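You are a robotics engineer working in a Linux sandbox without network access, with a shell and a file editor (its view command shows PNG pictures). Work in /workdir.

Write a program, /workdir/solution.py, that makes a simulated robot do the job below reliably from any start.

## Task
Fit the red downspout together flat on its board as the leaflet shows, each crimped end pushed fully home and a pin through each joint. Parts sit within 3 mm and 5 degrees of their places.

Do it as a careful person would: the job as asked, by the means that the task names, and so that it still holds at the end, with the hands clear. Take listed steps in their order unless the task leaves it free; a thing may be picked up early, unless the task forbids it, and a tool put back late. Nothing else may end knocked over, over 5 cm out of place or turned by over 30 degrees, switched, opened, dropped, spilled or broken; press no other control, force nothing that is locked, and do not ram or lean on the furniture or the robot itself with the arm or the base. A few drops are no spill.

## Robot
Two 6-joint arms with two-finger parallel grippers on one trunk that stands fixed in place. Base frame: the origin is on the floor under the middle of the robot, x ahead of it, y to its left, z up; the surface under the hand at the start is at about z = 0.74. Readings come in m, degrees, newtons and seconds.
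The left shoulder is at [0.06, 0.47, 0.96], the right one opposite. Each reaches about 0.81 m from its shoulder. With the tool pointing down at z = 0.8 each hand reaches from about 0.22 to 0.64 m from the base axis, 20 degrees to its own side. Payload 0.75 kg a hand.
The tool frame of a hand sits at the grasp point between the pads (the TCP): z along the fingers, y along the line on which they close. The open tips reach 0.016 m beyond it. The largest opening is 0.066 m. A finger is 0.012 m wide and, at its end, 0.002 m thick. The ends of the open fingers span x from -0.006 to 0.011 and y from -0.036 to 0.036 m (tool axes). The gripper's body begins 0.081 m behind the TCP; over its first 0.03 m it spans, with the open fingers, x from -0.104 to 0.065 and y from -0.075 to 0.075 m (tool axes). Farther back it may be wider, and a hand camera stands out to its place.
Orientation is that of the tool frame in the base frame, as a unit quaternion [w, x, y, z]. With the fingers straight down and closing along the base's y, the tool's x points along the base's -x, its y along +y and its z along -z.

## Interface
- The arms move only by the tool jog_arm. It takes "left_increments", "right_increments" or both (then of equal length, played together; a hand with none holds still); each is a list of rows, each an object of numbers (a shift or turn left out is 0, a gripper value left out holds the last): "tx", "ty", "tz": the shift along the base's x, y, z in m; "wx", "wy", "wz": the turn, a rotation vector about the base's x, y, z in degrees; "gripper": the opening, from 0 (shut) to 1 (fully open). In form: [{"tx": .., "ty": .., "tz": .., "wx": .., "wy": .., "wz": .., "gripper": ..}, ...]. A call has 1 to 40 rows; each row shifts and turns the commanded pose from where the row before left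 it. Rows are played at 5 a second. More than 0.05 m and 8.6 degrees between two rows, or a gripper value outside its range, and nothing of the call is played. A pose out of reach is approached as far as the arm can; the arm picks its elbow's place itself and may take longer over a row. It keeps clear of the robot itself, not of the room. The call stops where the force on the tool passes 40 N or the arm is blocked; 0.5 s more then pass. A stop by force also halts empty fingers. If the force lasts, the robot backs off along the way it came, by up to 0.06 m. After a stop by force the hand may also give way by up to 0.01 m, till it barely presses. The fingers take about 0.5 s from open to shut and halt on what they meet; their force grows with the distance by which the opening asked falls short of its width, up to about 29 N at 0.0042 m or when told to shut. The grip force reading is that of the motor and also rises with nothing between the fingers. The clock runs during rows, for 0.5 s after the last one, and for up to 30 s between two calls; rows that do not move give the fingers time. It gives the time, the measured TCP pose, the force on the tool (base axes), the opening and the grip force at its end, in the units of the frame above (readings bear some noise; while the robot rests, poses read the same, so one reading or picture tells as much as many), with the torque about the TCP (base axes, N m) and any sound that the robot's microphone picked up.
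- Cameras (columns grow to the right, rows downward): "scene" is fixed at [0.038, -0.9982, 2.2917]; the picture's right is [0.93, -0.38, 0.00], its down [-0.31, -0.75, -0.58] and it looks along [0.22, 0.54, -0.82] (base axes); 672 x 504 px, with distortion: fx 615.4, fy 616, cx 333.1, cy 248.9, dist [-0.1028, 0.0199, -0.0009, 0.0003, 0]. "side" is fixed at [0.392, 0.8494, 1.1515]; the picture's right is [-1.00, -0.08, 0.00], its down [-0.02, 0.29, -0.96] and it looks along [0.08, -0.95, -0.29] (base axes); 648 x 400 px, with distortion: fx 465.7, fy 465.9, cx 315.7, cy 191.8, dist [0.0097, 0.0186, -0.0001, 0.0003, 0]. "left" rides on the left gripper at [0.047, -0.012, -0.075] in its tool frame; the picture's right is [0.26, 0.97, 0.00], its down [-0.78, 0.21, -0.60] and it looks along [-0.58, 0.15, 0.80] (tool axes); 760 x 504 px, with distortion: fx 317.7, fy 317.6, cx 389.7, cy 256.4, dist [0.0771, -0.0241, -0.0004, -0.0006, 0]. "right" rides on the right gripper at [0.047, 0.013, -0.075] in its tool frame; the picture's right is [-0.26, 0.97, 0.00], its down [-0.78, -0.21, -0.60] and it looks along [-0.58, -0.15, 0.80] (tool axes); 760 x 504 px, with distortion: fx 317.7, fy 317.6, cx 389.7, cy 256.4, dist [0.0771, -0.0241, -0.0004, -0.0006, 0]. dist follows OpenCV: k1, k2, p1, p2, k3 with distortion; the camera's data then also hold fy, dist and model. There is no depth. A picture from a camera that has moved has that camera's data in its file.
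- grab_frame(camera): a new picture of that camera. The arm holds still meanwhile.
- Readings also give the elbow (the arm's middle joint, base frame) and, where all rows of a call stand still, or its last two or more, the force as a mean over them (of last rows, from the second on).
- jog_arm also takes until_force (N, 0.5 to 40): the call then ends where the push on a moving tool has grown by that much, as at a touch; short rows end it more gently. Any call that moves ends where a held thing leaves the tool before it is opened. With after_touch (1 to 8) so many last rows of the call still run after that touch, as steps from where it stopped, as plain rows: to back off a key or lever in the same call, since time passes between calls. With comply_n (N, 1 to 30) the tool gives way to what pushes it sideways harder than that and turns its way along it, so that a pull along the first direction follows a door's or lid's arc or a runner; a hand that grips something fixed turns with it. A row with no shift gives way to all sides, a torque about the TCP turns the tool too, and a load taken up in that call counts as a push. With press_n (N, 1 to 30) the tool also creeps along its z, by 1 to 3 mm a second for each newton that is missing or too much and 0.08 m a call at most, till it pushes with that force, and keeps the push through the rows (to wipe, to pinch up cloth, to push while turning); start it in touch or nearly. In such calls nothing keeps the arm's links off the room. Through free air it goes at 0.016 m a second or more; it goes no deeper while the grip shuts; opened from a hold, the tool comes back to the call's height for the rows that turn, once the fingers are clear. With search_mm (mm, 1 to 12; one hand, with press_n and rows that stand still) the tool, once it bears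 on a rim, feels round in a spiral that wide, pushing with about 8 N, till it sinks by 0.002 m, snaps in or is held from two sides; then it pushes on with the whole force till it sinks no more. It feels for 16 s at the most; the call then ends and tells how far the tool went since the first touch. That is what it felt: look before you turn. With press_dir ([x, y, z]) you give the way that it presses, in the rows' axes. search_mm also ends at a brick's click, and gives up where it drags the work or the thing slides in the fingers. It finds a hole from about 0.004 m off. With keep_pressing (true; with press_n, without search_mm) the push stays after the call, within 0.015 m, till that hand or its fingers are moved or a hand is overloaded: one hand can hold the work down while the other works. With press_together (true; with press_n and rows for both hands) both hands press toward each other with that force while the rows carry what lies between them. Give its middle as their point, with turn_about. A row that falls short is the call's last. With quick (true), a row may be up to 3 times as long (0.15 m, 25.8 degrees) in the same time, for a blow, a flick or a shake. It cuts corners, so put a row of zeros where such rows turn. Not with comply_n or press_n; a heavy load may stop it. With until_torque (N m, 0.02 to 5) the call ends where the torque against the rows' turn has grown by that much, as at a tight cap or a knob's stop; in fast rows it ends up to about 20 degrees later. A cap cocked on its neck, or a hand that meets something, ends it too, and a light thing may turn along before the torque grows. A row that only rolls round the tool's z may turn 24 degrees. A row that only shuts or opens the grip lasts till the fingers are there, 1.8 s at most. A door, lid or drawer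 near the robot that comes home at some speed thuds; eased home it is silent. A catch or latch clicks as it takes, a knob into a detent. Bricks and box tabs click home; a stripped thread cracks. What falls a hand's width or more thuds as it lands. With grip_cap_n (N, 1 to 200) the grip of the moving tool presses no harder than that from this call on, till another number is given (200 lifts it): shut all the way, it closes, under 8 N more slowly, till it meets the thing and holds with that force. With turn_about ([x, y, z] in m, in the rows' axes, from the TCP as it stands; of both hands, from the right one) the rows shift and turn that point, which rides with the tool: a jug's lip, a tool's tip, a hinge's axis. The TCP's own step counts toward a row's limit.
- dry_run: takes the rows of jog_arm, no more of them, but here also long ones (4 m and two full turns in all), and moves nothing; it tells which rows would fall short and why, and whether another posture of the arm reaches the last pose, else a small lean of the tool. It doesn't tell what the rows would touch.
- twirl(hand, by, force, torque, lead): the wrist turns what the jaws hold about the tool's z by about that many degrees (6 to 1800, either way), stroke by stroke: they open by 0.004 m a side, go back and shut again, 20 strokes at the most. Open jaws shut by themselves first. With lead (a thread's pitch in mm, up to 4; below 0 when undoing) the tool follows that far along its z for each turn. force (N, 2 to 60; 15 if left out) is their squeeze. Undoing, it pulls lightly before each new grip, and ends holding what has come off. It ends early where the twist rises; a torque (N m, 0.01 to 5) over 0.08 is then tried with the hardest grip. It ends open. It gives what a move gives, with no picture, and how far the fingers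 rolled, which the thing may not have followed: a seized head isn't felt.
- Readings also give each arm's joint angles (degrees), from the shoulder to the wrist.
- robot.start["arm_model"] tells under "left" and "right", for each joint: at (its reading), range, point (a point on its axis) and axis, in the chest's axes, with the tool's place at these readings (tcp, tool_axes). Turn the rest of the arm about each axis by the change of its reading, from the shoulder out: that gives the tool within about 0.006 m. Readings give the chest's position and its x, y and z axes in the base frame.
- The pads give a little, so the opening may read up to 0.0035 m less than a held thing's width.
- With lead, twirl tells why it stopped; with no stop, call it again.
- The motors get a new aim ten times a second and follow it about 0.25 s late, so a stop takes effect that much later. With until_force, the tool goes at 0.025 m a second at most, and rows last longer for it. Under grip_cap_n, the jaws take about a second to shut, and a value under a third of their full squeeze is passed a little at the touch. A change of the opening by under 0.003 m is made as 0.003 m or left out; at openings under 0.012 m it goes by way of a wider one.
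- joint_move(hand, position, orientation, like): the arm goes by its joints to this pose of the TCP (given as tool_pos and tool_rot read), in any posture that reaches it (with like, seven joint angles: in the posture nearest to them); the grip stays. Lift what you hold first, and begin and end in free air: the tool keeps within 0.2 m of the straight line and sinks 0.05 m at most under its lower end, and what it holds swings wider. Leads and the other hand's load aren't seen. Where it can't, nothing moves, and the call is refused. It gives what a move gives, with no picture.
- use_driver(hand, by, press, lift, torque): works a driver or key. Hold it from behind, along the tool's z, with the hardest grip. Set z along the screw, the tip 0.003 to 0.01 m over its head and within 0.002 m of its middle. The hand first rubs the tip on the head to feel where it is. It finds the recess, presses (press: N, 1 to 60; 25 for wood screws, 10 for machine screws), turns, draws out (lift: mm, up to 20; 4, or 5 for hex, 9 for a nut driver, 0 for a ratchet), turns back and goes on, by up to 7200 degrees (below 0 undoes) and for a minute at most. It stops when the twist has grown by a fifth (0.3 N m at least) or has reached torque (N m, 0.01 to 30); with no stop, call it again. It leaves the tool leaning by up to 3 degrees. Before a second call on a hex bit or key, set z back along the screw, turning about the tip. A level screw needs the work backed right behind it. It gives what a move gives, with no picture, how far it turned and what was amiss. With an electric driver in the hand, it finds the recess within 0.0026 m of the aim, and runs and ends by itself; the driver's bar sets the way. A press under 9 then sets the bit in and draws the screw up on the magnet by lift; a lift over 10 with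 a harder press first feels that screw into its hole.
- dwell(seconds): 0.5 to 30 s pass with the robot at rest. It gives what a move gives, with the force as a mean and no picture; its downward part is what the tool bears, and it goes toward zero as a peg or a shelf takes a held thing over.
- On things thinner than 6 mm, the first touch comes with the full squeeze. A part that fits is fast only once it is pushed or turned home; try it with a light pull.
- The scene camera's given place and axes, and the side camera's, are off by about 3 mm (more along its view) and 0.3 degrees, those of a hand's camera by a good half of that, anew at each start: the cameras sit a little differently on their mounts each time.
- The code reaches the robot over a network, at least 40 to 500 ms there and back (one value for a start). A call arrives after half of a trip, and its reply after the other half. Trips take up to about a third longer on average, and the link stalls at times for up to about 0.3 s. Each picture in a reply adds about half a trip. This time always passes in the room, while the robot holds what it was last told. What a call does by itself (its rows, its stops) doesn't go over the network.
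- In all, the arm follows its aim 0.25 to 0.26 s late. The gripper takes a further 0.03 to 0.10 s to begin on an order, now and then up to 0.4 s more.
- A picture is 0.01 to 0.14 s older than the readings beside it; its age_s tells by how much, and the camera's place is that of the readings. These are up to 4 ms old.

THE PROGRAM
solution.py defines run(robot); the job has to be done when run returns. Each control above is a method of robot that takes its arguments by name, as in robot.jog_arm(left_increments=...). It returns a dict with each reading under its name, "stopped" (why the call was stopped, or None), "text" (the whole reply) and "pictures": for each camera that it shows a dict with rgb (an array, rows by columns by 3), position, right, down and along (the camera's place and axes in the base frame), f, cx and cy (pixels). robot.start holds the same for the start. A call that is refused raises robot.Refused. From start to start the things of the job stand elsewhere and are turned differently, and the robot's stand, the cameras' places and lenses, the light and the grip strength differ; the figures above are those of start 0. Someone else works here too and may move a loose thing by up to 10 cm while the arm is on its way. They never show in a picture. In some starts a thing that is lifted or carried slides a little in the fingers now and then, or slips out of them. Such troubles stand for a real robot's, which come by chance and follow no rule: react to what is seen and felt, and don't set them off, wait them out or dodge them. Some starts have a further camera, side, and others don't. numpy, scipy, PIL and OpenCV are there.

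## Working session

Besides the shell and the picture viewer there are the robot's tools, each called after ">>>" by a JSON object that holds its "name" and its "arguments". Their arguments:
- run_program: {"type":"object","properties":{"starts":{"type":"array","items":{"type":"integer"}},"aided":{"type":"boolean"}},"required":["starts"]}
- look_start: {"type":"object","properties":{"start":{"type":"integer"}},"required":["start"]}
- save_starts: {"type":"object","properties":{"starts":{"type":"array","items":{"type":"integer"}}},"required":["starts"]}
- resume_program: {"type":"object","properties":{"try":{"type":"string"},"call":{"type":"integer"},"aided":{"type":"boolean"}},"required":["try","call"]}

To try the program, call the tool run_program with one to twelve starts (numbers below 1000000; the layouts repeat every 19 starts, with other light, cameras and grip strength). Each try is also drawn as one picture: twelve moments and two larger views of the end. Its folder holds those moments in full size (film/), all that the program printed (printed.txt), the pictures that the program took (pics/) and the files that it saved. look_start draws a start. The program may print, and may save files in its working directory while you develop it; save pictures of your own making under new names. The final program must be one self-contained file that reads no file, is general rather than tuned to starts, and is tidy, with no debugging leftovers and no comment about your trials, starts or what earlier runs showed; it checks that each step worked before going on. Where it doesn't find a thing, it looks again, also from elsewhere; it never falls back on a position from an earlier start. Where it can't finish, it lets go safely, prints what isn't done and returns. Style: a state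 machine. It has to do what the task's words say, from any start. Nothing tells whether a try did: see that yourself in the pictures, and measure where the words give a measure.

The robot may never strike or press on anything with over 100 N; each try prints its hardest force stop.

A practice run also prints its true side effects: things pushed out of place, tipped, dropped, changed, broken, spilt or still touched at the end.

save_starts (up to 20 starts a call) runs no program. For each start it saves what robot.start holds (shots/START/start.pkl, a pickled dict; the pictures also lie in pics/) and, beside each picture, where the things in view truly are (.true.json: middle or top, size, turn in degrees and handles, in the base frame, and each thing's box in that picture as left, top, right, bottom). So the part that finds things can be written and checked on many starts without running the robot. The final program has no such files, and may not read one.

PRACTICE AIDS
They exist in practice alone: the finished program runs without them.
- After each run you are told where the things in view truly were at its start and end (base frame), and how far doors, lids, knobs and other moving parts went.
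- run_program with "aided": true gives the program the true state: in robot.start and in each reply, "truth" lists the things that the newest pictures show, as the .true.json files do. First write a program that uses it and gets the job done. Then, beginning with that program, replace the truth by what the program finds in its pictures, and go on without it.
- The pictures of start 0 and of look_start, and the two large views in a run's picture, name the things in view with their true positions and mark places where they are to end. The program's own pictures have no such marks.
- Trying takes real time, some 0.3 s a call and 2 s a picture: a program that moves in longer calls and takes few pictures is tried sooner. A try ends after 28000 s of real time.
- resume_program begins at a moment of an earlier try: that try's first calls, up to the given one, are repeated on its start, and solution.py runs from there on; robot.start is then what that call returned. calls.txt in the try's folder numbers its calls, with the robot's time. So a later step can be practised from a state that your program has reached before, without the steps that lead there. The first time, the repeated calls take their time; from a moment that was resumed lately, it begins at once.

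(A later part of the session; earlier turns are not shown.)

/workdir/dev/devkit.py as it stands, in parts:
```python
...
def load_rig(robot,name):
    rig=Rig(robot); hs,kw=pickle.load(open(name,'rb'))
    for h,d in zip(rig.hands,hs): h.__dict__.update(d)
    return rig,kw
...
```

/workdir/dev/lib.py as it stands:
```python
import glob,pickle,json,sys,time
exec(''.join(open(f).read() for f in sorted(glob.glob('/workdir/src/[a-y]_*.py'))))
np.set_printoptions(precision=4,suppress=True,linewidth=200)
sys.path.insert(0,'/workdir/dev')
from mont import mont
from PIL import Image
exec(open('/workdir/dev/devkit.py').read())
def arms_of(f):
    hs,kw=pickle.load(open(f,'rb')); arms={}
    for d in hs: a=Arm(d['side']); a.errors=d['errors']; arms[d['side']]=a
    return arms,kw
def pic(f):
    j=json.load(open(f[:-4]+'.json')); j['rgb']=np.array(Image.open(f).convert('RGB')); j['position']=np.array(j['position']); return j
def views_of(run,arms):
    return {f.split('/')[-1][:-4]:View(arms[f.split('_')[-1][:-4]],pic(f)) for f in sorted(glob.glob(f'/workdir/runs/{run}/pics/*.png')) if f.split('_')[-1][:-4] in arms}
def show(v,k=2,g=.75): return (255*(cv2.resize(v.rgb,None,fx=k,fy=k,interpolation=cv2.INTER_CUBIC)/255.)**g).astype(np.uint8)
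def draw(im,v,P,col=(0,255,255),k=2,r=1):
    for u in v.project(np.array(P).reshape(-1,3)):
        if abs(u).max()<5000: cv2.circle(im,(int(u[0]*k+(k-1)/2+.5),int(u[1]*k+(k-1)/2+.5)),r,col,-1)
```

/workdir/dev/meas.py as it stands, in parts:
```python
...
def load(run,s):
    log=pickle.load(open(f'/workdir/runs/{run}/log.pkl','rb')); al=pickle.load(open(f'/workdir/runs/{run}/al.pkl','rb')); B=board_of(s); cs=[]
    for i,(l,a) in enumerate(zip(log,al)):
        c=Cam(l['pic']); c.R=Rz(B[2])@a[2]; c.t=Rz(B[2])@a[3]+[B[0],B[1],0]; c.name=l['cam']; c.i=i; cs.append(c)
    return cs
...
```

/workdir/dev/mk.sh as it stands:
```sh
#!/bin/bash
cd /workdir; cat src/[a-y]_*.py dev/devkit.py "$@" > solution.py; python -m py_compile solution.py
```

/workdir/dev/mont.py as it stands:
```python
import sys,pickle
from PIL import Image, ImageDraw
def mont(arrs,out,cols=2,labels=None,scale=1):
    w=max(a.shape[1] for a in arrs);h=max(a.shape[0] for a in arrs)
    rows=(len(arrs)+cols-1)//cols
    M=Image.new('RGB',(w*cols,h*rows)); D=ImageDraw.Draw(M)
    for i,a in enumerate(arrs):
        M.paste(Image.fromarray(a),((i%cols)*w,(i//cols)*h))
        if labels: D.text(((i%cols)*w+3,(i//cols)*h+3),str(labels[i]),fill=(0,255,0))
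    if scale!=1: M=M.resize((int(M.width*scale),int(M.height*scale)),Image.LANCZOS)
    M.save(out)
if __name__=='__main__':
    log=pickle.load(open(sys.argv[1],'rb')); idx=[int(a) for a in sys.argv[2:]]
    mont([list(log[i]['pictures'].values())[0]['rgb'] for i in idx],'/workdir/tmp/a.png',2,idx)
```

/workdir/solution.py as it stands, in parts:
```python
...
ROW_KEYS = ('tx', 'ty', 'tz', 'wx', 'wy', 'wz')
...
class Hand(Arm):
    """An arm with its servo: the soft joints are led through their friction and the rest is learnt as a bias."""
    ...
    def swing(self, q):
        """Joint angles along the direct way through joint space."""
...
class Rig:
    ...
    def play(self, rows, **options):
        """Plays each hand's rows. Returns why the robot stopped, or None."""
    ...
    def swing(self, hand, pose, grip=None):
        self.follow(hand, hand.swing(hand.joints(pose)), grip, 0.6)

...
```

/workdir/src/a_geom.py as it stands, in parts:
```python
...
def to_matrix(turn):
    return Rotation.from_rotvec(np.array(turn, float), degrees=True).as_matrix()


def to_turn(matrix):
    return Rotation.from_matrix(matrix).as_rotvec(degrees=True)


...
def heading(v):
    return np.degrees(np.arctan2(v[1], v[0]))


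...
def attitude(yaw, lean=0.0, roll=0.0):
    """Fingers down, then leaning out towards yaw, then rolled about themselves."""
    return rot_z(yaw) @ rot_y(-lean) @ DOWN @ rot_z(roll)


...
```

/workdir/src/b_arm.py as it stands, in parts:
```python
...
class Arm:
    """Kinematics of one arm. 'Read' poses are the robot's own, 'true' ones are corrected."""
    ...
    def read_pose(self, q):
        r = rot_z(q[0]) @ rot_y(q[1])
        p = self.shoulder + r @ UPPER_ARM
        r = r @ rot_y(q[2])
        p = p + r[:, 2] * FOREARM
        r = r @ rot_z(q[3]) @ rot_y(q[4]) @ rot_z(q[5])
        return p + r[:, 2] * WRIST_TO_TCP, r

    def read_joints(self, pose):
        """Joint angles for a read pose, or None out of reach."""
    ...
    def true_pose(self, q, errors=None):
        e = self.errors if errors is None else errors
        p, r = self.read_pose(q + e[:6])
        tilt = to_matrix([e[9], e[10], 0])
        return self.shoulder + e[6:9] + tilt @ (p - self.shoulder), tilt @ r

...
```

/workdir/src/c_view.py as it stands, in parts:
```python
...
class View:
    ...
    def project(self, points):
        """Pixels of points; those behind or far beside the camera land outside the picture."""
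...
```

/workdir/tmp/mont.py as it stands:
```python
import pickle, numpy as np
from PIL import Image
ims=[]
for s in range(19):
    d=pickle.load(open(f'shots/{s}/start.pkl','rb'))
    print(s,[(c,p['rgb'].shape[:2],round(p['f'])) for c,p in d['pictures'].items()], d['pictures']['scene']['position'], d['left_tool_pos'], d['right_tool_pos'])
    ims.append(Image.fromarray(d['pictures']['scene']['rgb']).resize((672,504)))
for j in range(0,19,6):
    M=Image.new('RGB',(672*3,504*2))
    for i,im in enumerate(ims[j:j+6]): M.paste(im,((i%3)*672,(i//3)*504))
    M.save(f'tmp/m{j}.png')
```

>>> {"name": "resume_program", "arguments": {"try": "018_start0", "call": 118, "aided": true}}

```text
start 0: the program ran to its end; ended at 290 s after 40 calls; force stops 0; side effects: spout pin is still touched; picture: runs/019_start0/film.png
truly, at the start (base frame, m): red elbow middle [0.363, 0.259, 0.792], turned -176.0 degrees; short red pipe middle [0.508, -0.043, 0.792], turned -88.0 degrees; red elbow middle [0.584, 0.293, 0.792], turned -15.0 degrees; long red pipe middle [0.635, -0.089, 0.792], turned -90.0 degrees; red elbow middle [0.599, -0.41, 0.792], turned -90.0 degrees; medium red pipe middle [0.382, -0.459, 0.792], turned -14.0 degrees; sheet pin middle [0.55, 0.173, 0.758], turned 60.0 degrees; sheet pin middle [0.582, -0.093, 0.758], turned -135.0 degrees; sheet pin middle [0.566, -0.21, 0.758], turned 57.0 degrees; sheet pin middle [0.583, -0.004, 0.758], turned -89.0 degrees; sheet pin middle [0.47, 0.039, 0.758], turned 66.0 degrees; downspout kit board middle [0.5, -0.05, 0.755], turned -90.0 degrees
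truly, at the end (base frame, m): red elbow middle [0.363, 0.259, 0.792], turned -176.0 degrees; short red pipe middle [0.508, -0.043, 0.792], turned -88.0 degrees; red elbow middle [0.608, 0.05, 0.794], turned -14.0 degrees; long red pipe middle [0.633, -0.089, 0.792], turned -90.0 degrees; red elbow middle [0.599, -0.41, 0.792], turned -90.0 degrees; medium red pipe middle [0.382, -0.459, 0.792], turned -14.0 degrees; sheet pin middle [0.636, -0.006, 0.851], turned -6.0 degrees; sheet pin middle [0.577, -0.098, 0.759], turned -135.0 degrees; sheet pin middle [0.562, -0.216, 0.759], turned 57.0 degrees; sheet pin middle [0.583, -0.011, 0.759], turned -89.0 degrees; sheet pin middle [0.473, 0.046, 0.759], turned 66.0 degrees; downspout kit board middle [0.5, -0.05, 0.755], turned -90.0 degrees; downspout leaflet middle [0.931, 0.094, 0.873], turned -86.0 degrees; orange crew t-shirt middle [0.833, -0.353, 0.784], its own corners (two of the hem, then the upper outer ends) [[0.927, -0.345, 0.743], [0.823, -0.372, 0.742], [0.914, -0.224, 0.752], [0.902, -0.412, 0.741]], the middle of its top edge [0.723, -0.321, 0.744], 12% lying open
    pin [0.4893 0.24   0.758 ] 161.0 90 [(0.607, 0.052, 0.792, -14.0, 180), (0.632, -0.088, 0.792, -90.0, 0)]
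8  l [0.4941 0.2547 0.7865] err [-0.4 -0.2 -0.3] [ 0.1  0.2 -0. ] F [ 2.8 -0.7 -1.8] w 0.0298 0.0  
10 down l [0.4946 0.2545 0.7693] err [ 0.1 -0.4  2.4] [ 0.1 -0.  -0. ] F [-0.5  1.4  0.3] w 0.0298 0.1  
11 grip l [0.4947 0.2544 0.7696] err [ 0.2 -0.5  2.7] [ 0.  -0.   0.1] F [-1.5  0.4 -0.1] w 0.0115 28.7  
tip [0.0234 0.0004 0.0299]
    pin [0.4883 0.241  0.906 ] 161.0 90 [(0.607, 0.052, 0.792, -14.0, 180), (0.632, -0.088, 0.792, -90.0, 0)]
20  l [0.6251 0.0029 0.8875] err [ 1.7  0.2 -0.8] [-0.2 -0.1  0.3] F [-3.5  2.5 -0.5] w 0.0115 29.4  
[ 0.6322 -0.0041  0.832 ]
    pin [ 0.6342 -0.0041  0.872 ] -6.0 0 [(0.607, 0.052, 0.792, -14.0, 180), (0.632, -0.088, 0.792, -90.0, 0)]
26  l [0.6251 0.0017 0.8753] err [ 1.7 -1.   2. ] [-0.1 -0.6  0. ] F [ 1.  -0.6 -1.3] w 0.0115 29.2  
    pin [ 0.6332 -0.0041  0.859 ] -6.0 0 [(0.607, 0.052, 0.792, -14.0, 180), (0.632, -0.088, 0.792, -90.0, 0)]
saved rig.pkl at call 28
29 -0.002 l [0.6237 0.0029 0.8689] err [0.3 0.2 2.6] [-0.  -0.3  0. ] F [-5.   3.4  0.1] w 0.0115 29.0  
    pin [ 0.6322 -0.0041  0.854 ] -6.0 1 [(0.607, 0.052, 0.792, -14.0, 180), (0.632, -0.088, 0.792, -90.0, 0)]
32 -0.008 l [0.6241 0.0019 0.8659] err [ 0.7 -0.8  5.6] [-0.4 -0.6 -0.1] F [-1.6  0.6  0.6] w 0.0115 28.9  
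    pin [ 0.6332 -0.0051  0.851 ] -6.0 1 [(0.607, 0.052, 0.792, -14.0, 180), (0.632, -0.088, 0.792, -90.0, 0)]
35 -0.015 l [0.6251 0.0008 0.8653] err [ 1.6 -1.9 12. ] [-0.9 -1.  -0.2] F [-1.1  0.1  1.9] w 0.0115 29.0  
    pin [ 0.6342 -0.0061  0.85  ] -6.0 1 [(0.607, 0.051, 0.793, -14.0, 179), (0.632, -0.089, 0.792, -90.0, 0)]
38 -0.022 l [0.6285 0.0002 0.8654] err [ 5.1 -2.5 19.1] [-1.1 -1.6 -0.2] F [-6.7  5.9  4.7] w 0.0115 29.2  
    pin [ 0.6362 -0.0061  0.851 ] -6.0 1 [(0.608, 0.05, 0.794, -14.0, 178), (0.633, -0.089, 0.793, -90.0, 1)]
```

```bash
cd /workdir; ls runs/019_start0/pics | tr '\n' ' '; python - <<'EOF'
exec(open('dev/lib.py').read())
arms,kw=arms_of('runs/019_start0/rig.pkl'); V=views_of('019_start0',arms); ks=[k for k in V]
ims=[show(V[k],3)[300:1100,700:1700] for k in ks[-9:]]
mont(ims,'tmp/a.png',3,ks[-9:],.6)
EOF
```

```text
153_scene.json 153_scene.png 154_scene.json 154_scene.png 163_left.json 163_left.png 166_left.json 166_left.png 168_scene.json 168_scene.png 169_left.json 169_left.png 175_left.json 175_left.png 176_scene.json 176_scene.png 181_left.json 181_left.png 182_scene.json 182_scene.png 184_left.json 184_left.png 185_scene.json 185_scene.png 187_left.json 187_left.png 188_scene.json 188_scene.png 190_left.json 190_left.png 191_scene.json 191_scene.png 193_left.json 193_left.png 194_scene.json 194_scene.png 
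```

View /workdir/tmp/a.png

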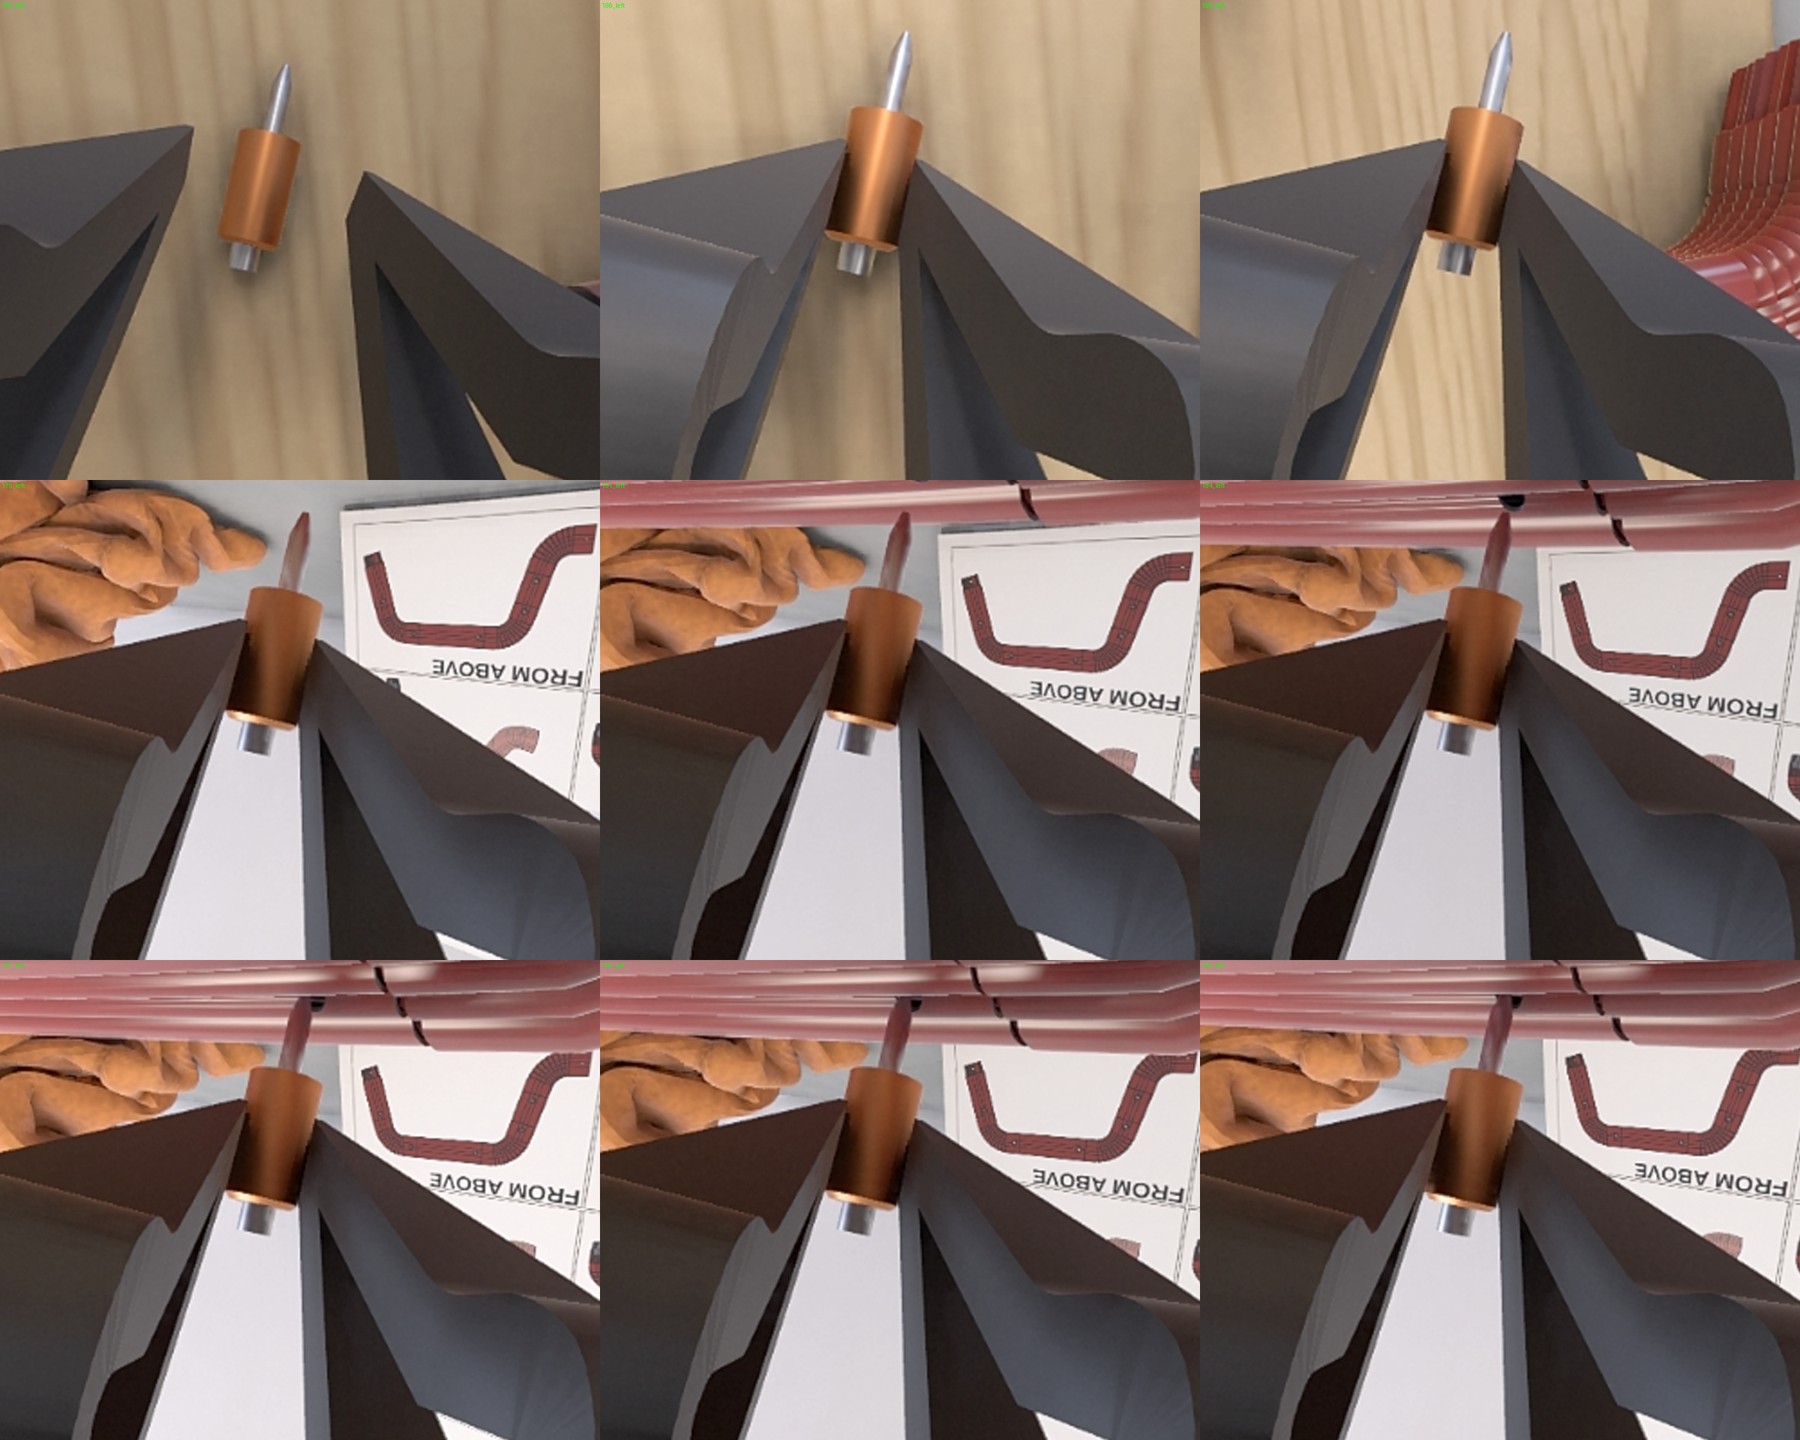

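```bash
cd /workdir; python - <<'EOF'
exec(open('dev/lib.py').read())
arms,kw=arms_of('runs/019_start0/rig.pkl'); V=views_of('019_start0',arms); ks=[k for k in V]
hole=kw['hole']; tip=kw['tip']
ims=[]
for k in ('181_left','184_left','187_left','193_left'):
    v=V[k]; im=show(v,8); p,R=v.arm.true_pose(v.q)
    draw(im,v,[hole],(0,255,255),8,3); draw(im,v,[p+R@tip],(0,255,0),8,3)
    draw(im,v,[hole+[0,d,0] for d in(.005,.01,.015)]+[hole+[d,0,0] for d in(.005,.01,-.005,-.01)],(255,255,0),8,2)
    u=(v.project(p+R@tip)*8).astype(int); ims.append(im[u[1]-350:u[1]+250,u[0]-400:u[0]+500]); print(v.place,p+R@tip)
mont(ims,'tmp/a.png',2,None,1)
EOF
```

```text
[0.55   0.0512 0.8786] [ 0.6339 -0.0043  0.8379]
[0.5498 0.0516 0.8737] [ 0.6338 -0.004   0.8334]
[0.5498 0.0507 0.8695] [ 0.6338 -0.0052  0.8296]
[0.554  0.0495 0.8668] [ 0.6386 -0.0072  0.8293]
```

View /workdir/tmp/a.png

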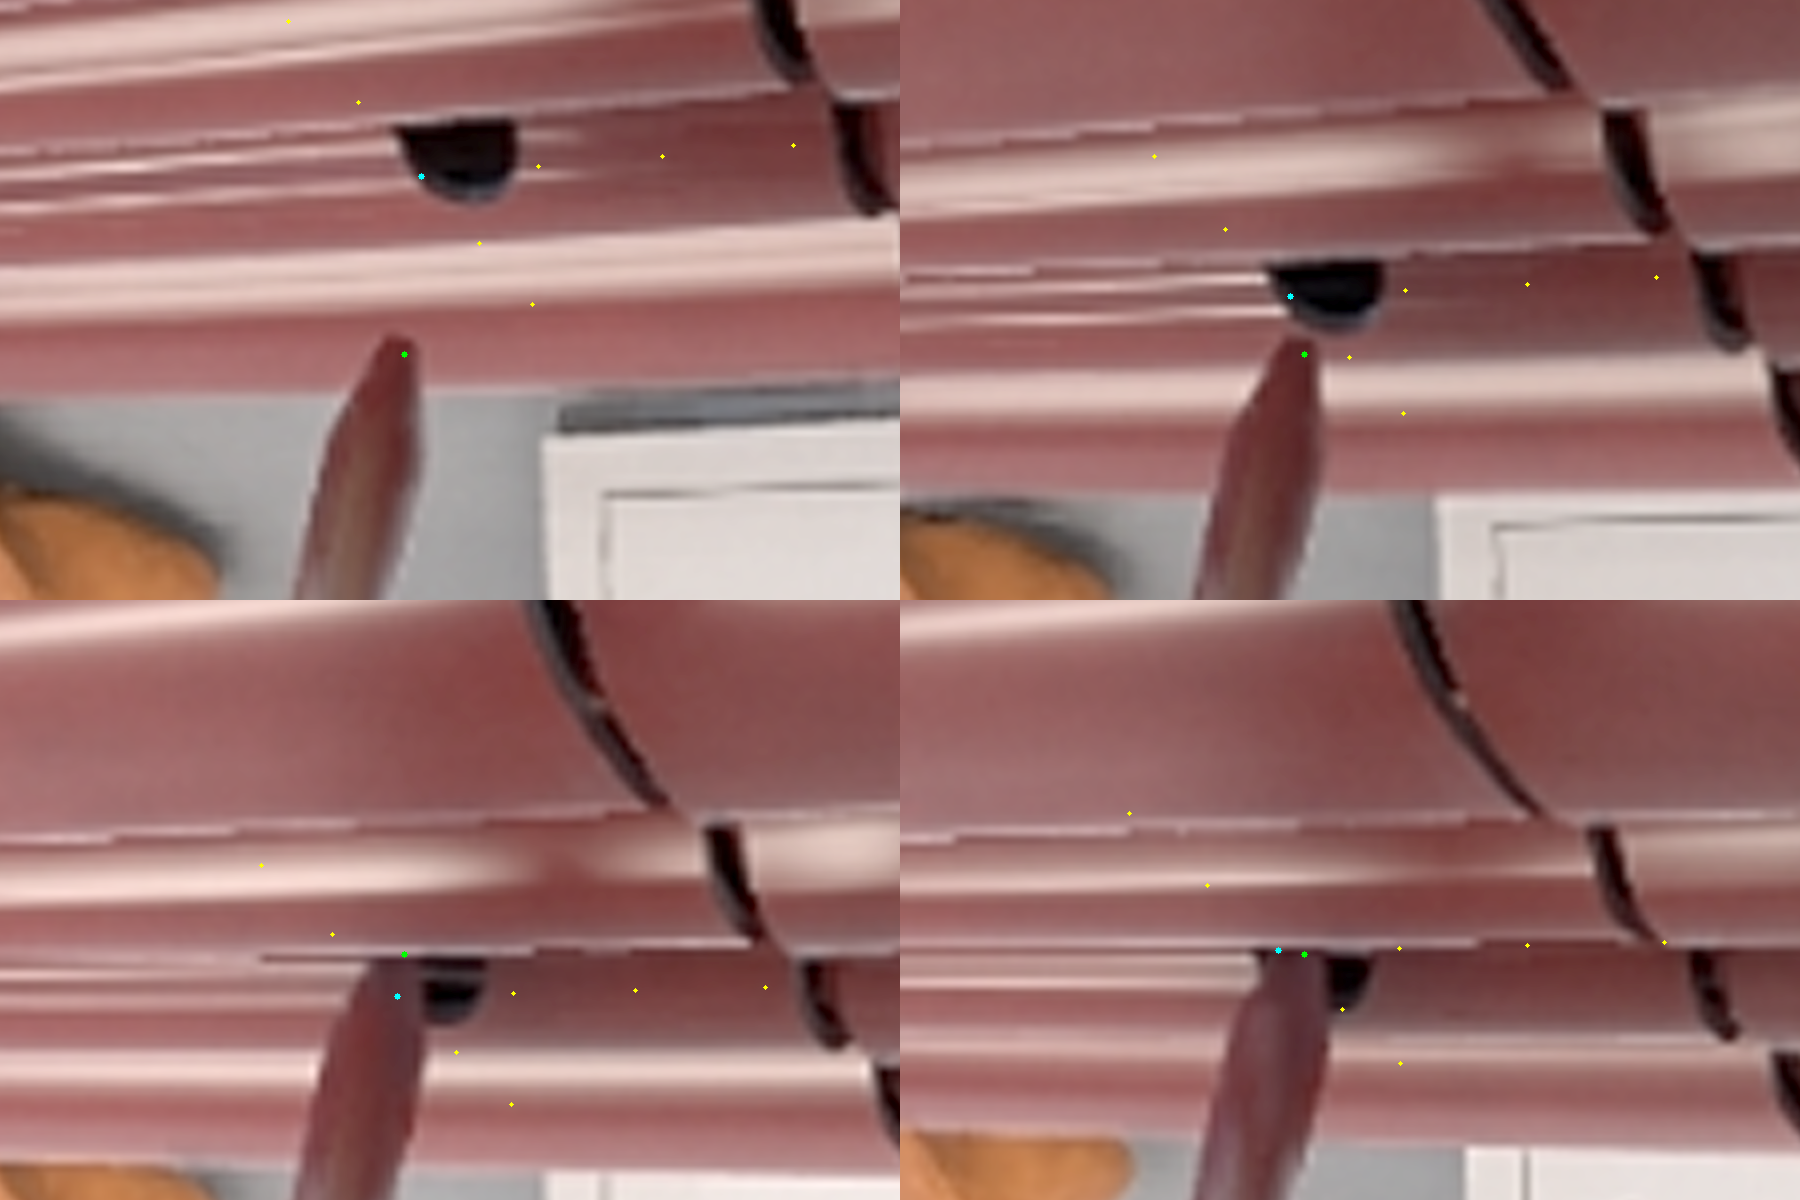

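```bash
cd /workdir; cat > dev/jl.py <<'EOF'
exec(open('/workdir/dev/lib.py').read())
run,prev,side=sys.argv[1],sys.argv[2],sys.argv[3]
hs,kw=pickle.load(open(prev,'rb')); d=[d for d in hs if d['side']==side][0]; a=Arm(side); cmd=d['command']; q=d['q']
class R: start=None
for n,k,kw,r in pickle.load(open(f'/workdir/runs/{run}/log.pkl','rb')):
    if k!='jog_arm' or side+'_increments' not in kw: continue
    cs=[]
    for row in kw[side+'_increments']:
        cmd=(cmd[0]+[row.get(x,0) for x in('tx','ty','tz')],to_matrix([row.get(x,0) for x in('wx','wy','wz')])@cmd[1]); cs.append(a.read_joints(cmd))
    R.start=r; h=Hand(side,R); 
    print(n,len(cs),'q',h.q.round(2),'dq',(h.q-q).round(2),'push-q',(cs[-2]-h.q).round(2),'rest-q',(cs[-1]-h.q).round(2)); q=h.q
EOF
python dev/jl.py 019_start0 runs/018_start0/rig.pkl left
```

```text
2 13 q [-12.57  33.14  82.74 -37.19  73.13 -69.5 ] dq [ 18.78   0.83   5.75 -48.29  -0.76  35.96] push-q [ 0.71 -0.44  1.05 -1.46 -0.63  1.48] rest-q [ 0.48 -1.1   0.59 -1.34 -0.56  1.15]
3 4 q [-12.2   33.02  81.93 -37.89  73.44 -69.93] dq [ 0.37 -0.12 -0.81 -0.7   0.3  -0.44] push-q [ 0.65 -1.8   0.33 -1.32 -0.37  0.7 ] rest-q [ 0.42 -1.11  0.81 -1.18 -0.46  1.02]
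4 4 q [-12.21  32.94  82.38 -37.31  73.38 -70.  ] dq [-0.01 -0.08  0.44  0.59 -0.06 -0.06] push-q [ 0.09 -0.86  1.17 -1.36 -0.43  1.31] rest-q [ 0.32 -1.04  0.68 -1.5  -0.41  1.11]
5 10 q [-12.21  43.21  84.78 -40.67  63.45 -61.54] dq [ 0.   10.27  2.41 -3.36 -9.93  8.46] push-q [ 0.26  0.11  0.32 -1.72 -0.57  1.91] rest-q [ 0.28 -0.57  0.53 -1.59 -0.48  1.58]
6 4 q [-12.4   43.83  85.1  -41.35  62.9  -60.78] dq [-0.19  0.62  0.32 -0.68 -0.55  0.76] push-q [-0.01 -0.14  0.97 -1.41 -0.45  1.74] rest-q [ 0.22 -0.84  0.52 -1.29 -0.37  1.42]
7 4 q [-12.45  43.66  85.07 -40.99  63.1  -60.85] dq [-0.05 -0.17 -0.04  0.35  0.21 -0.06] push-q [ 0.4  -1.68  0.01 -1.16 -0.29  0.85] rest-q [ 0.29 -0.98  0.46 -1.29 -0.38  1.18]
8 4 q [-12.44  43.53  84.85 -40.74  63.32 -61.44] dq [ 0.01 -0.13 -0.21  0.25  0.21 -0.6 ] push-q [ 0.55 -1.72  0.18 -1.36 -0.5   1.2 ] rest-q [ 0.34 -1.03  0.61 -1.47 -0.56  1.53]
10 7 q [-12.46  45.61  84.76 -41.51  61.57 -59.82] dq [-0.02  2.08 -0.1  -0.77 -1.75  1.62] push-q [ 0.34  0.11 -0.1  -1.64 -0.56  1.91] rest-q [ 0.35 -0.56  0.38 -1.51 -0.47  1.59]
11 2 q [-12.44  45.59  84.76 -41.6   61.59 -59.82] dq [ 0.02 -0.02  0.01 -0.09  0.02  0.  ] push-q [ 0.33 -0.54  0.38 -1.42 -0.49  1.58] rest-q [ 0.33 -0.54  0.38 -1.42 -0.49  1.58]
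13 13 q [-12.42  30.4   80.55 -36.61  76.75 -72.98] dq [  0.02 -15.19  -4.21   4.99  15.16 -13.16] push-q [ 0.39 -1.81  0.17 -1.21 -0.35  0.99] rest-q [ 0.36 -1.08  0.65 -1.33 -0.45  1.32]
16 25 q [-39.61  51.17  45.4   -0.98  29.53  -0.52] dq [-27.19  20.77 -35.15  35.63 -47.22  72.46] push-q [ 0.01 -0.82  0.4  -0.38 -1.08  0.86] rest-q [ 0.24 -1.61  0.91 -0.52 -0.98  0.55]
17 7 q [-39.52  54.77  51.15  -1.54  19.88   0.53] dq [ 0.09  3.6   5.75 -0.56 -9.65  1.05] push-q [ 0.28 -0.59  0.37 -0.57 -0.45  0.46] rest-q [ 0.32 -1.4  -0.08 -0.49 -0.37  0.25]
18 4 q [-38.73  54.65  51.31  -1.56  19.05   0.39] dq [ 0.79 -0.12  0.15 -0.02 -0.83 -0.14] push-q [ 0.09 -1.41 -1.35 -0.26  0.18 -0.26] rest-q [-0.14 -1.24 -0.84 -0.37  0.27  0.08]
19 4 q [-39.24  54.66  50.76  -1.9   19.98   0.58] dq [-0.51  0.02 -0.55 -0.34  0.93  0.19] push-q [-0.32 -0.39 -1.2   0.2  -0.01 -0.48] rest-q [-0.09 -1.15 -0.7   0.07 -0.11 -0.19]
20 4 q [-39.24  55.09  50.43  -1.11  19.57  -0.21] dq [ 0.    0.43 -0.33  0.79 -0.4  -0.78] push-q [-0.34 -0.77  0.09 -0.24 -0.01  0.06] rest-q [-0.15 -1.51 -0.32 -0.37  0.09  0.39]
23 6 q [-39.24  55.87  51.33  -0.96  17.9   -0.02] dq [-0.    0.78  0.89  0.15 -1.67  0.19] push-q [-0.16 -0.26 -0.19 -0.6  -0.11  0.34] rest-q [-0.15 -1.04 -0.7  -0.56 -0.01  0.24]
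24 4 q [-39.44  56.21  51.29  -1.49  17.81  -0.03] dq [-0.2   0.34 -0.04 -0.54 -0.1  -0.01] push-q [-0.21 -0.49 -0.59 -0.6   0.21  0.89] rest-q [-0.01 -1.27 -0.63 -0.47  0.12  0.56]
25 4 q [-39.45  56.19  50.95  -2.27  18.26   0.95] dq [-0.01 -0.02 -0.34 -0.78  0.45  0.98] push-q [ 0.33 -2.18  0.09  0.27 -0.1   0.21] rest-q [ 0.1  -1.4  -0.28  0.3  -0.2  -0.11]
26 4 q [-39.34  56.22  50.8   -0.9   17.78  -0.02] dq [ 0.11  0.03 -0.15  1.38 -0.48 -0.97] push-q [ 0.33 -2.35  0.67 -0.33 -0.05  0.05] rest-q [ 0.1  -1.58  0.17 -0.46  0.05  0.38]
29 5 q [-39.32  56.36  51.64  -1.16  17.1    0.15] dq [ 0.02  0.14  0.83 -0.26 -0.67  0.17] push-q [ 0.07 -0.31 -0.04 -0.24 -0.17  0.3 ] rest-q [ 0.08 -1.09 -0.49 -0.22 -0.07  0.23]
32 5 q [-39.33  56.75  51.76  -1.64  16.09   0.62] dq [-0.01  0.39  0.12 -0.48 -1.01  0.48] push-q [ 0.08 -0.15 -0.14  0.23  0.18 -0.17] rest-q [ 0.08 -0.92 -0.51  0.25  0.28 -0.23]
35 5 q [-39.28  57.04  51.65  -2.57  15.31   1.48] dq [ 0.04  0.29 -0.11 -0.94 -0.78  0.86] push-q [ 0.03  0.23 -0.03  1.14  0.22 -1.  ] rest-q [ 0.03 -0.55 -0.32  1.17  0.32 -1.08]
38 5 q [-39.14  57.72  50.61  -2.63  15.06   1.81] dq [ 0.14  0.68 -1.04 -0.06 -0.25  0.33] push-q [-0.12  0.23  0.84  1.18 -0.26 -1.31] rest-q [-0.11 -0.54  0.75  1.21 -0.16 -1.39]
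```

```bash
cd /workdir; cat > dev/x8.py <<'EOF'
def main(robot):
    rig,kw=load_rig(robot,'/workdir/runs/008_start0/rig.pkl'); h=rig.left; out=[]
    for P,b in (([.62,.0,.90],55),([.5,.2,.90],55)):
        P=np.array(P); d=heading(P-h.shoulder); rig.swing(h,(P,attitude(d,b,0)))
        c=h.read_joints(h.command)
        def go(c):
            aim=h.read_pose(c); row=dict(zip(ROW_KEYS,map(float,np.r_[aim[0]-h.command[0],to_turn(aim[1]@h.command[1].T)]))); h.command=aim
            rig.play({h:[row,{}]}); r=rig.reply
            out.append((c.copy(),h.q.copy(),r['left_joint angles'],r['left_tool_pos'],r['left_tool_rot']))
        for j,st in enumerate([.08,.15,.15,.1,.1,.15]):
            for s in [1]*10+[-1]*20+[1]*10:
                c[j]+=s*st; go(c)
    pickle.dump(out,open('out.pkl','wb'))
EOF
dev/mk.sh dev/x8.py
```

```text
(no output)
```

>>> {"name": "resume_program", "arguments": {"try": "008_start0", "call": 41}}

```text
start 0: the program ran to its end; ended at 662 s after 482 calls; force stops 0; side effects: none; picture: runs/020_start0/film.png
truly, at the start (base frame, m): red elbow middle [0.363, 0.259, 0.792], turned -176.0 degrees; short red pipe middle [0.508, -0.043, 0.792], turned -88.0 degrees; red elbow middle [0.584, 0.293, 0.792], turned -15.0 degrees; long red pipe middle [0.635, -0.089, 0.792], turned -90.0 degrees; red elbow middle [0.599, -0.41, 0.792], turned -90.0 degrees; medium red pipe middle [0.382, -0.459, 0.792], turned -14.0 degrees; sheet pin middle [0.55, 0.173, 0.758], turned 60.0 degrees; sheet pin middle [0.582, -0.093, 0.758], turned -135.0 degrees; sheet pin middle [0.566, -0.21, 0.758], turned 57.0 degrees; sheet pin middle [0.583, -0.004, 0.758], turned -89.0 degrees; sheet pin middle [0.47, 0.039, 0.758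], turned 66.0 degrees; downspout kit board middle [0.5, -0.05, 0.755], turned -90.0 degrees
truly, at the end (base frame, m): red elbow middle [0.363, 0.259, 0.792], turned -176.0 degrees; short red pipe middle [0.508, -0.043, 0.792], turned -88.0 degrees; red elbow middle [0.584, 0.293, 0.792], turned -15.0 degrees; long red pipe middle [0.635, -0.089, 0.792], turned -90.0 degrees; red elbow middle [0.599, -0.41, 0.792], turned -90.0 degrees; medium red pipe middle [0.382, -0.459, 0.792], turned -14.0 degrees; sheet pin middle [0.55, 0.173, 0.758], turned 60.0 degrees; sheet pin middle [0.582, -0.093, 0.758], turned -135.0 degrees; sheet pin middle [0.566, -0.21, 0.758], turned 57.0 degrees; sheet pin middle [0.583, -0.004, 0.758], turned -89.0 degrees; sheet pin middle [0.47, 0.039, 0.758], turned 66.0 degrees; downspout kit board middle [0.5, -0.05, 0.755], turned -90.0 degrees; downspout leaflet middle [0.931, 0.094, 0.873], turned -86.0 degrees
```

```bash
cd /workdir; cat > dev/plot.py <<'EOF'
import numpy as np,cv2
COL=[(255,0,0),(0,160,0),(0,0,255),(200,120,0),(160,0,160),(0,160,160),(0,0,0)]
def plot(ys,title='',W=440,H=300,x=None,lim=None):
    im=np.full((H,W,3),255,np.uint8); ys=[np.asarray(y,float) for y in ys]
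    lo,hi=lim or (min(np.nanmin(y) for y in ys),max(np.nanmax(y) for y in ys)); hi+=1e-9
    for i,y in enumerate(ys):
        xx=np.arange(len(y)) if x is None else np.asarray(x,float); X=20+(xx-xx.min())/(np.ptp(xx)+1e-12)*(W-40); Y=H-20-(y-lo)/(hi-lo)*(H-45)
        P=np.c_[X,Y].round().astype(np.int32); cv2.polylines(im,[P],False,COL[i%7],1,cv2.LINE_AA)
        for p in P: cv2.circle(im,tuple(map(int,p)),2,COL[i%7],-1)
    cv2.putText(im,f'{title} [{lo:.3g},{hi:.3g}]',(5,15),0,.45,(0,0,0),1); return im
EOF
python - <<'EOF'
exec(open('dev/lib.py').read())
from plot import plot
o=pickle.load(open('runs/020_start0/out.pkl','rb')); C=np.array([a[0] for a in o]); Q=np.array([a[1] for a in o]); J=np.array([a[2] for a in o])[:,[0,1,3,4,5,6]]*[-1,1,1,-1,1,-1]
ims=[]
for k in range(12):
    s=slice(k*40,k*40+40); j=k%6; c0=C[s][-1]
    others=[Q[s][:,i]-Q[s][0,i] for i in range(6) if i!=j]
    ims.append(plot([C[s][:,j]-c0[j],Q[s][:,j]-c0[j],J[s][:,j]-c0[j]],f'joint {j} other {max(abs(x).max() for x in others):.2f}'))
mont(ims,'tmp/a.png',3,None,1)
print(C[0],C[240]); print(o[0][2:],o[1][2:])
EOF
```

```text
[-39.6403  52.71    50.3796   0.4105  21.7606  -1.621 ] [ -31.1281   16.5328  118.4958  175.4213   11.2812 -176.5099]
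([39.6, 53.9, 0.0, 50.3, 2.1, 21.6, -0.8], [0.6212, 0.0021, 0.8983], [0.425, 0.297, 0.839, -0.165]) ([39.6, 53.9, 0.0, 50.8, 2.1, 21.4, -0.8], [0.6201, 0.0031, 0.895], [0.424, 0.296, 0.84, -0.164])
```

View /workdir/tmp/a.png

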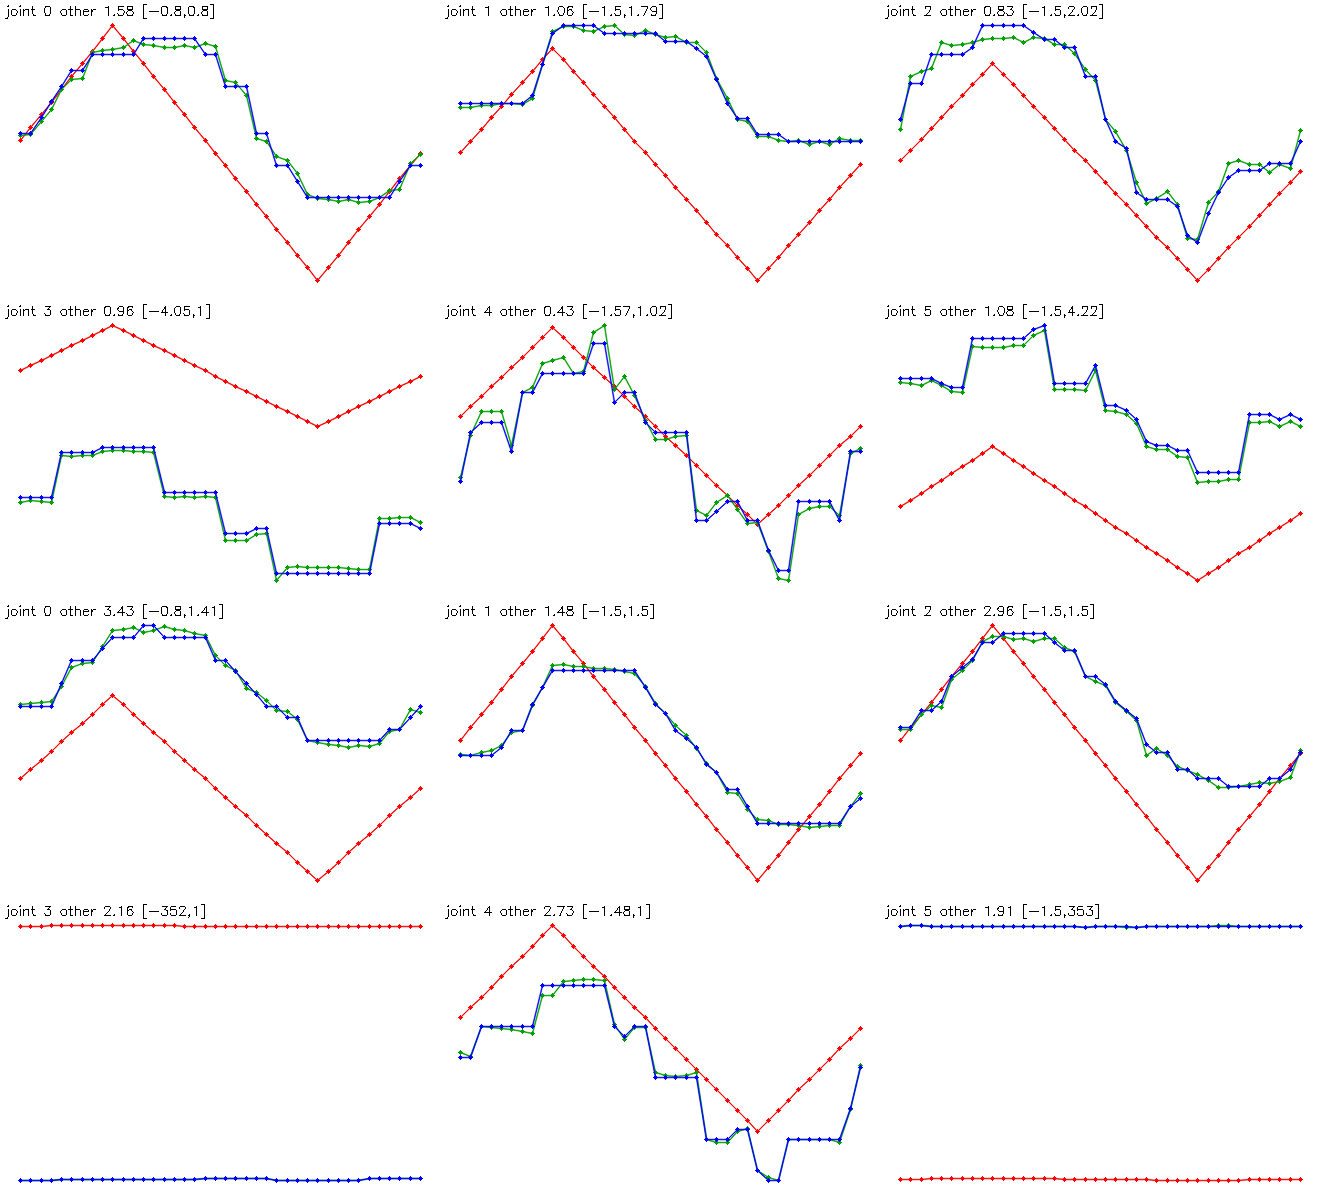

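```bash
cd /workdir; cat > dev/x8.py <<'EOF'
def main(robot):
    rig,kw=load_rig(robot,'/workdir/runs/008_start0/rig.pkl'); h=rig.left; out=[]
    for P,b in (([.62,.0,.90],55),):
      P=np.array(P); d=heading(P-h.shoulder); rig.swing(h,(P,attitude(d,b,0)))
      c=h.read_joints(h.command)
      for amp in (1.,2.5):
        def go(c):
            rows=[]
            for w in(amp,-amp,amp,0,0):
                aim=h.read_pose(c+[0,0,0,0,0,w]); rows.append(dict(zip(ROW_KEYS,map(float,np.r_[aim[0]-h.command[0],to_turn(aim[1]@h.command[1].T)])))); h.command=aim
            rig.play({h:rows}); r=rig.reply
            out.append((c.copy(),h.q.copy(),r['left_joint angles'],r['left_tool_pos'],r['left_tool_rot']))
        for j,st in enumerate([.08,.2,.15,.1,.1,.15]):
            for s in [1]*10+[-1]*20+[1]*10:
                c[j]+=s*st; go(c)
    pickle.dump(out,open('out.pkl','wb'))
EOF
dev/mk.sh dev/x8.py; cat > dev/hy.py <<'EOF'
exec(open('dev/lib.py').read())
from plot import plot
o=pickle.load(open(f'runs/{sys.argv[1]}/out.pkl','rb')); C=np.array([a[0] for a in o]); Q=np.array([a[1] for a in o]); J=np.array([a[2] for a in o])[:,[0,1,3,4,5,6]]*[-1,1,1,-1,1,-1]
ims=[]
for k in range(len(o)//40):
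    s=slice(k*40,k*40+40); j=k%6; c0=C[s][-1]
    ims.append(plot([C[s][:,j]-c0[j],Q[s][:,j]-c0[j],J[s][:,j]-c0[j]],f'joint {j} '+' '.join('%.1f'%np.ptp(J[s][:,i]) for i in range(6))))
mont(ims,'tmp/a.png',3,None,1)
EOF
```

```text
(no output)
```

>>> {"name": "resume_program", "arguments": {"try": "008_start0", "call": 41}}

```text
start 0: the program ran to its end; ended at 944 s after 481 calls; force stops 0; side effects: none; picture: runs/021_start0/film.png
truly, at the start (base frame, m): red elbow middle [0.363, 0.259, 0.792], turned -176.0 degrees; short red pipe middle [0.508, -0.043, 0.792], turned -88.0 degrees; red elbow middle [0.584, 0.293, 0.792], turned -15.0 degrees; long red pipe middle [0.635, -0.089, 0.792], turned -90.0 degrees; red elbow middle [0.599, -0.41, 0.792], turned -90.0 degrees; medium red pipe middle [0.382, -0.459, 0.792], turned -14.0 degrees; sheet pin middle [0.55, 0.173, 0.758], turned 60.0 degrees; sheet pin middle [0.582, -0.093, 0.758], turned -135.0 degrees; sheet pin middle [0.566, -0.21, 0.758], turned 57.0 degrees; sheet pin middle [0.583, -0.004, 0.758], turned -89.0 degrees; sheet pin middle [0.47, 0.039, 0.758], turned 66.0 degrees; downspout kit board middle [0.5, -0.05, 0.755], turned -90.0 degrees
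truly, at the end (base frame, m): red elbow middle [0.363, 0.259, 0.792], turned -176.0 degrees; short red pipe middle [0.508, -0.043, 0.792], turned -88.0 degrees; red elbow middle [0.584, 0.293, 0.792], turned -15.0 degrees; long red pipe middle [0.635, -0.089, 0.792], turned -90.0 degrees; red elbow middle [0.599, -0.41, 0.792], turned -90.0 degrees; medium red pipe middle [0.382, -0.459, 0.792], turned -14.0 degrees; sheet pin middle [0.55, 0.173, 0.758], turned 60.0 degrees; sheet pin middle [0.582, -0.093, 0.758], turned -135.0 degrees; sheet pin middle [0.566, -0.21, 0.758], turned 57.0 degrees; sheet pin middle [0.583, -0.004, 0.758], turned -89.0 degrees; sheet pin middle [0.47, 0.039, 0.758], turned 66.0 degrees; downspout kit board middle [0.5, -0.05, 0.755], turned -90.0 degrees; downspout leaflet middle [0.931, 0.094, 0.873], turned -86.0 degrees; orange crew t-shirt middle [0.833, -0.353, 0.784], its own corners (two of the hem, then the upper outer ends) [[0.927, -0.345, 0.743], [0.823, -0.372, 0.742], [0.914, -0.224, 0.752], [0.902, -0.412, 0.741]], the middle of its top edge [0.723, -0.321, 0.744], 12% lying open
```

```bash
cd /workdir; python dev/hy.py 021_start0
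```

```text
(no output)
```

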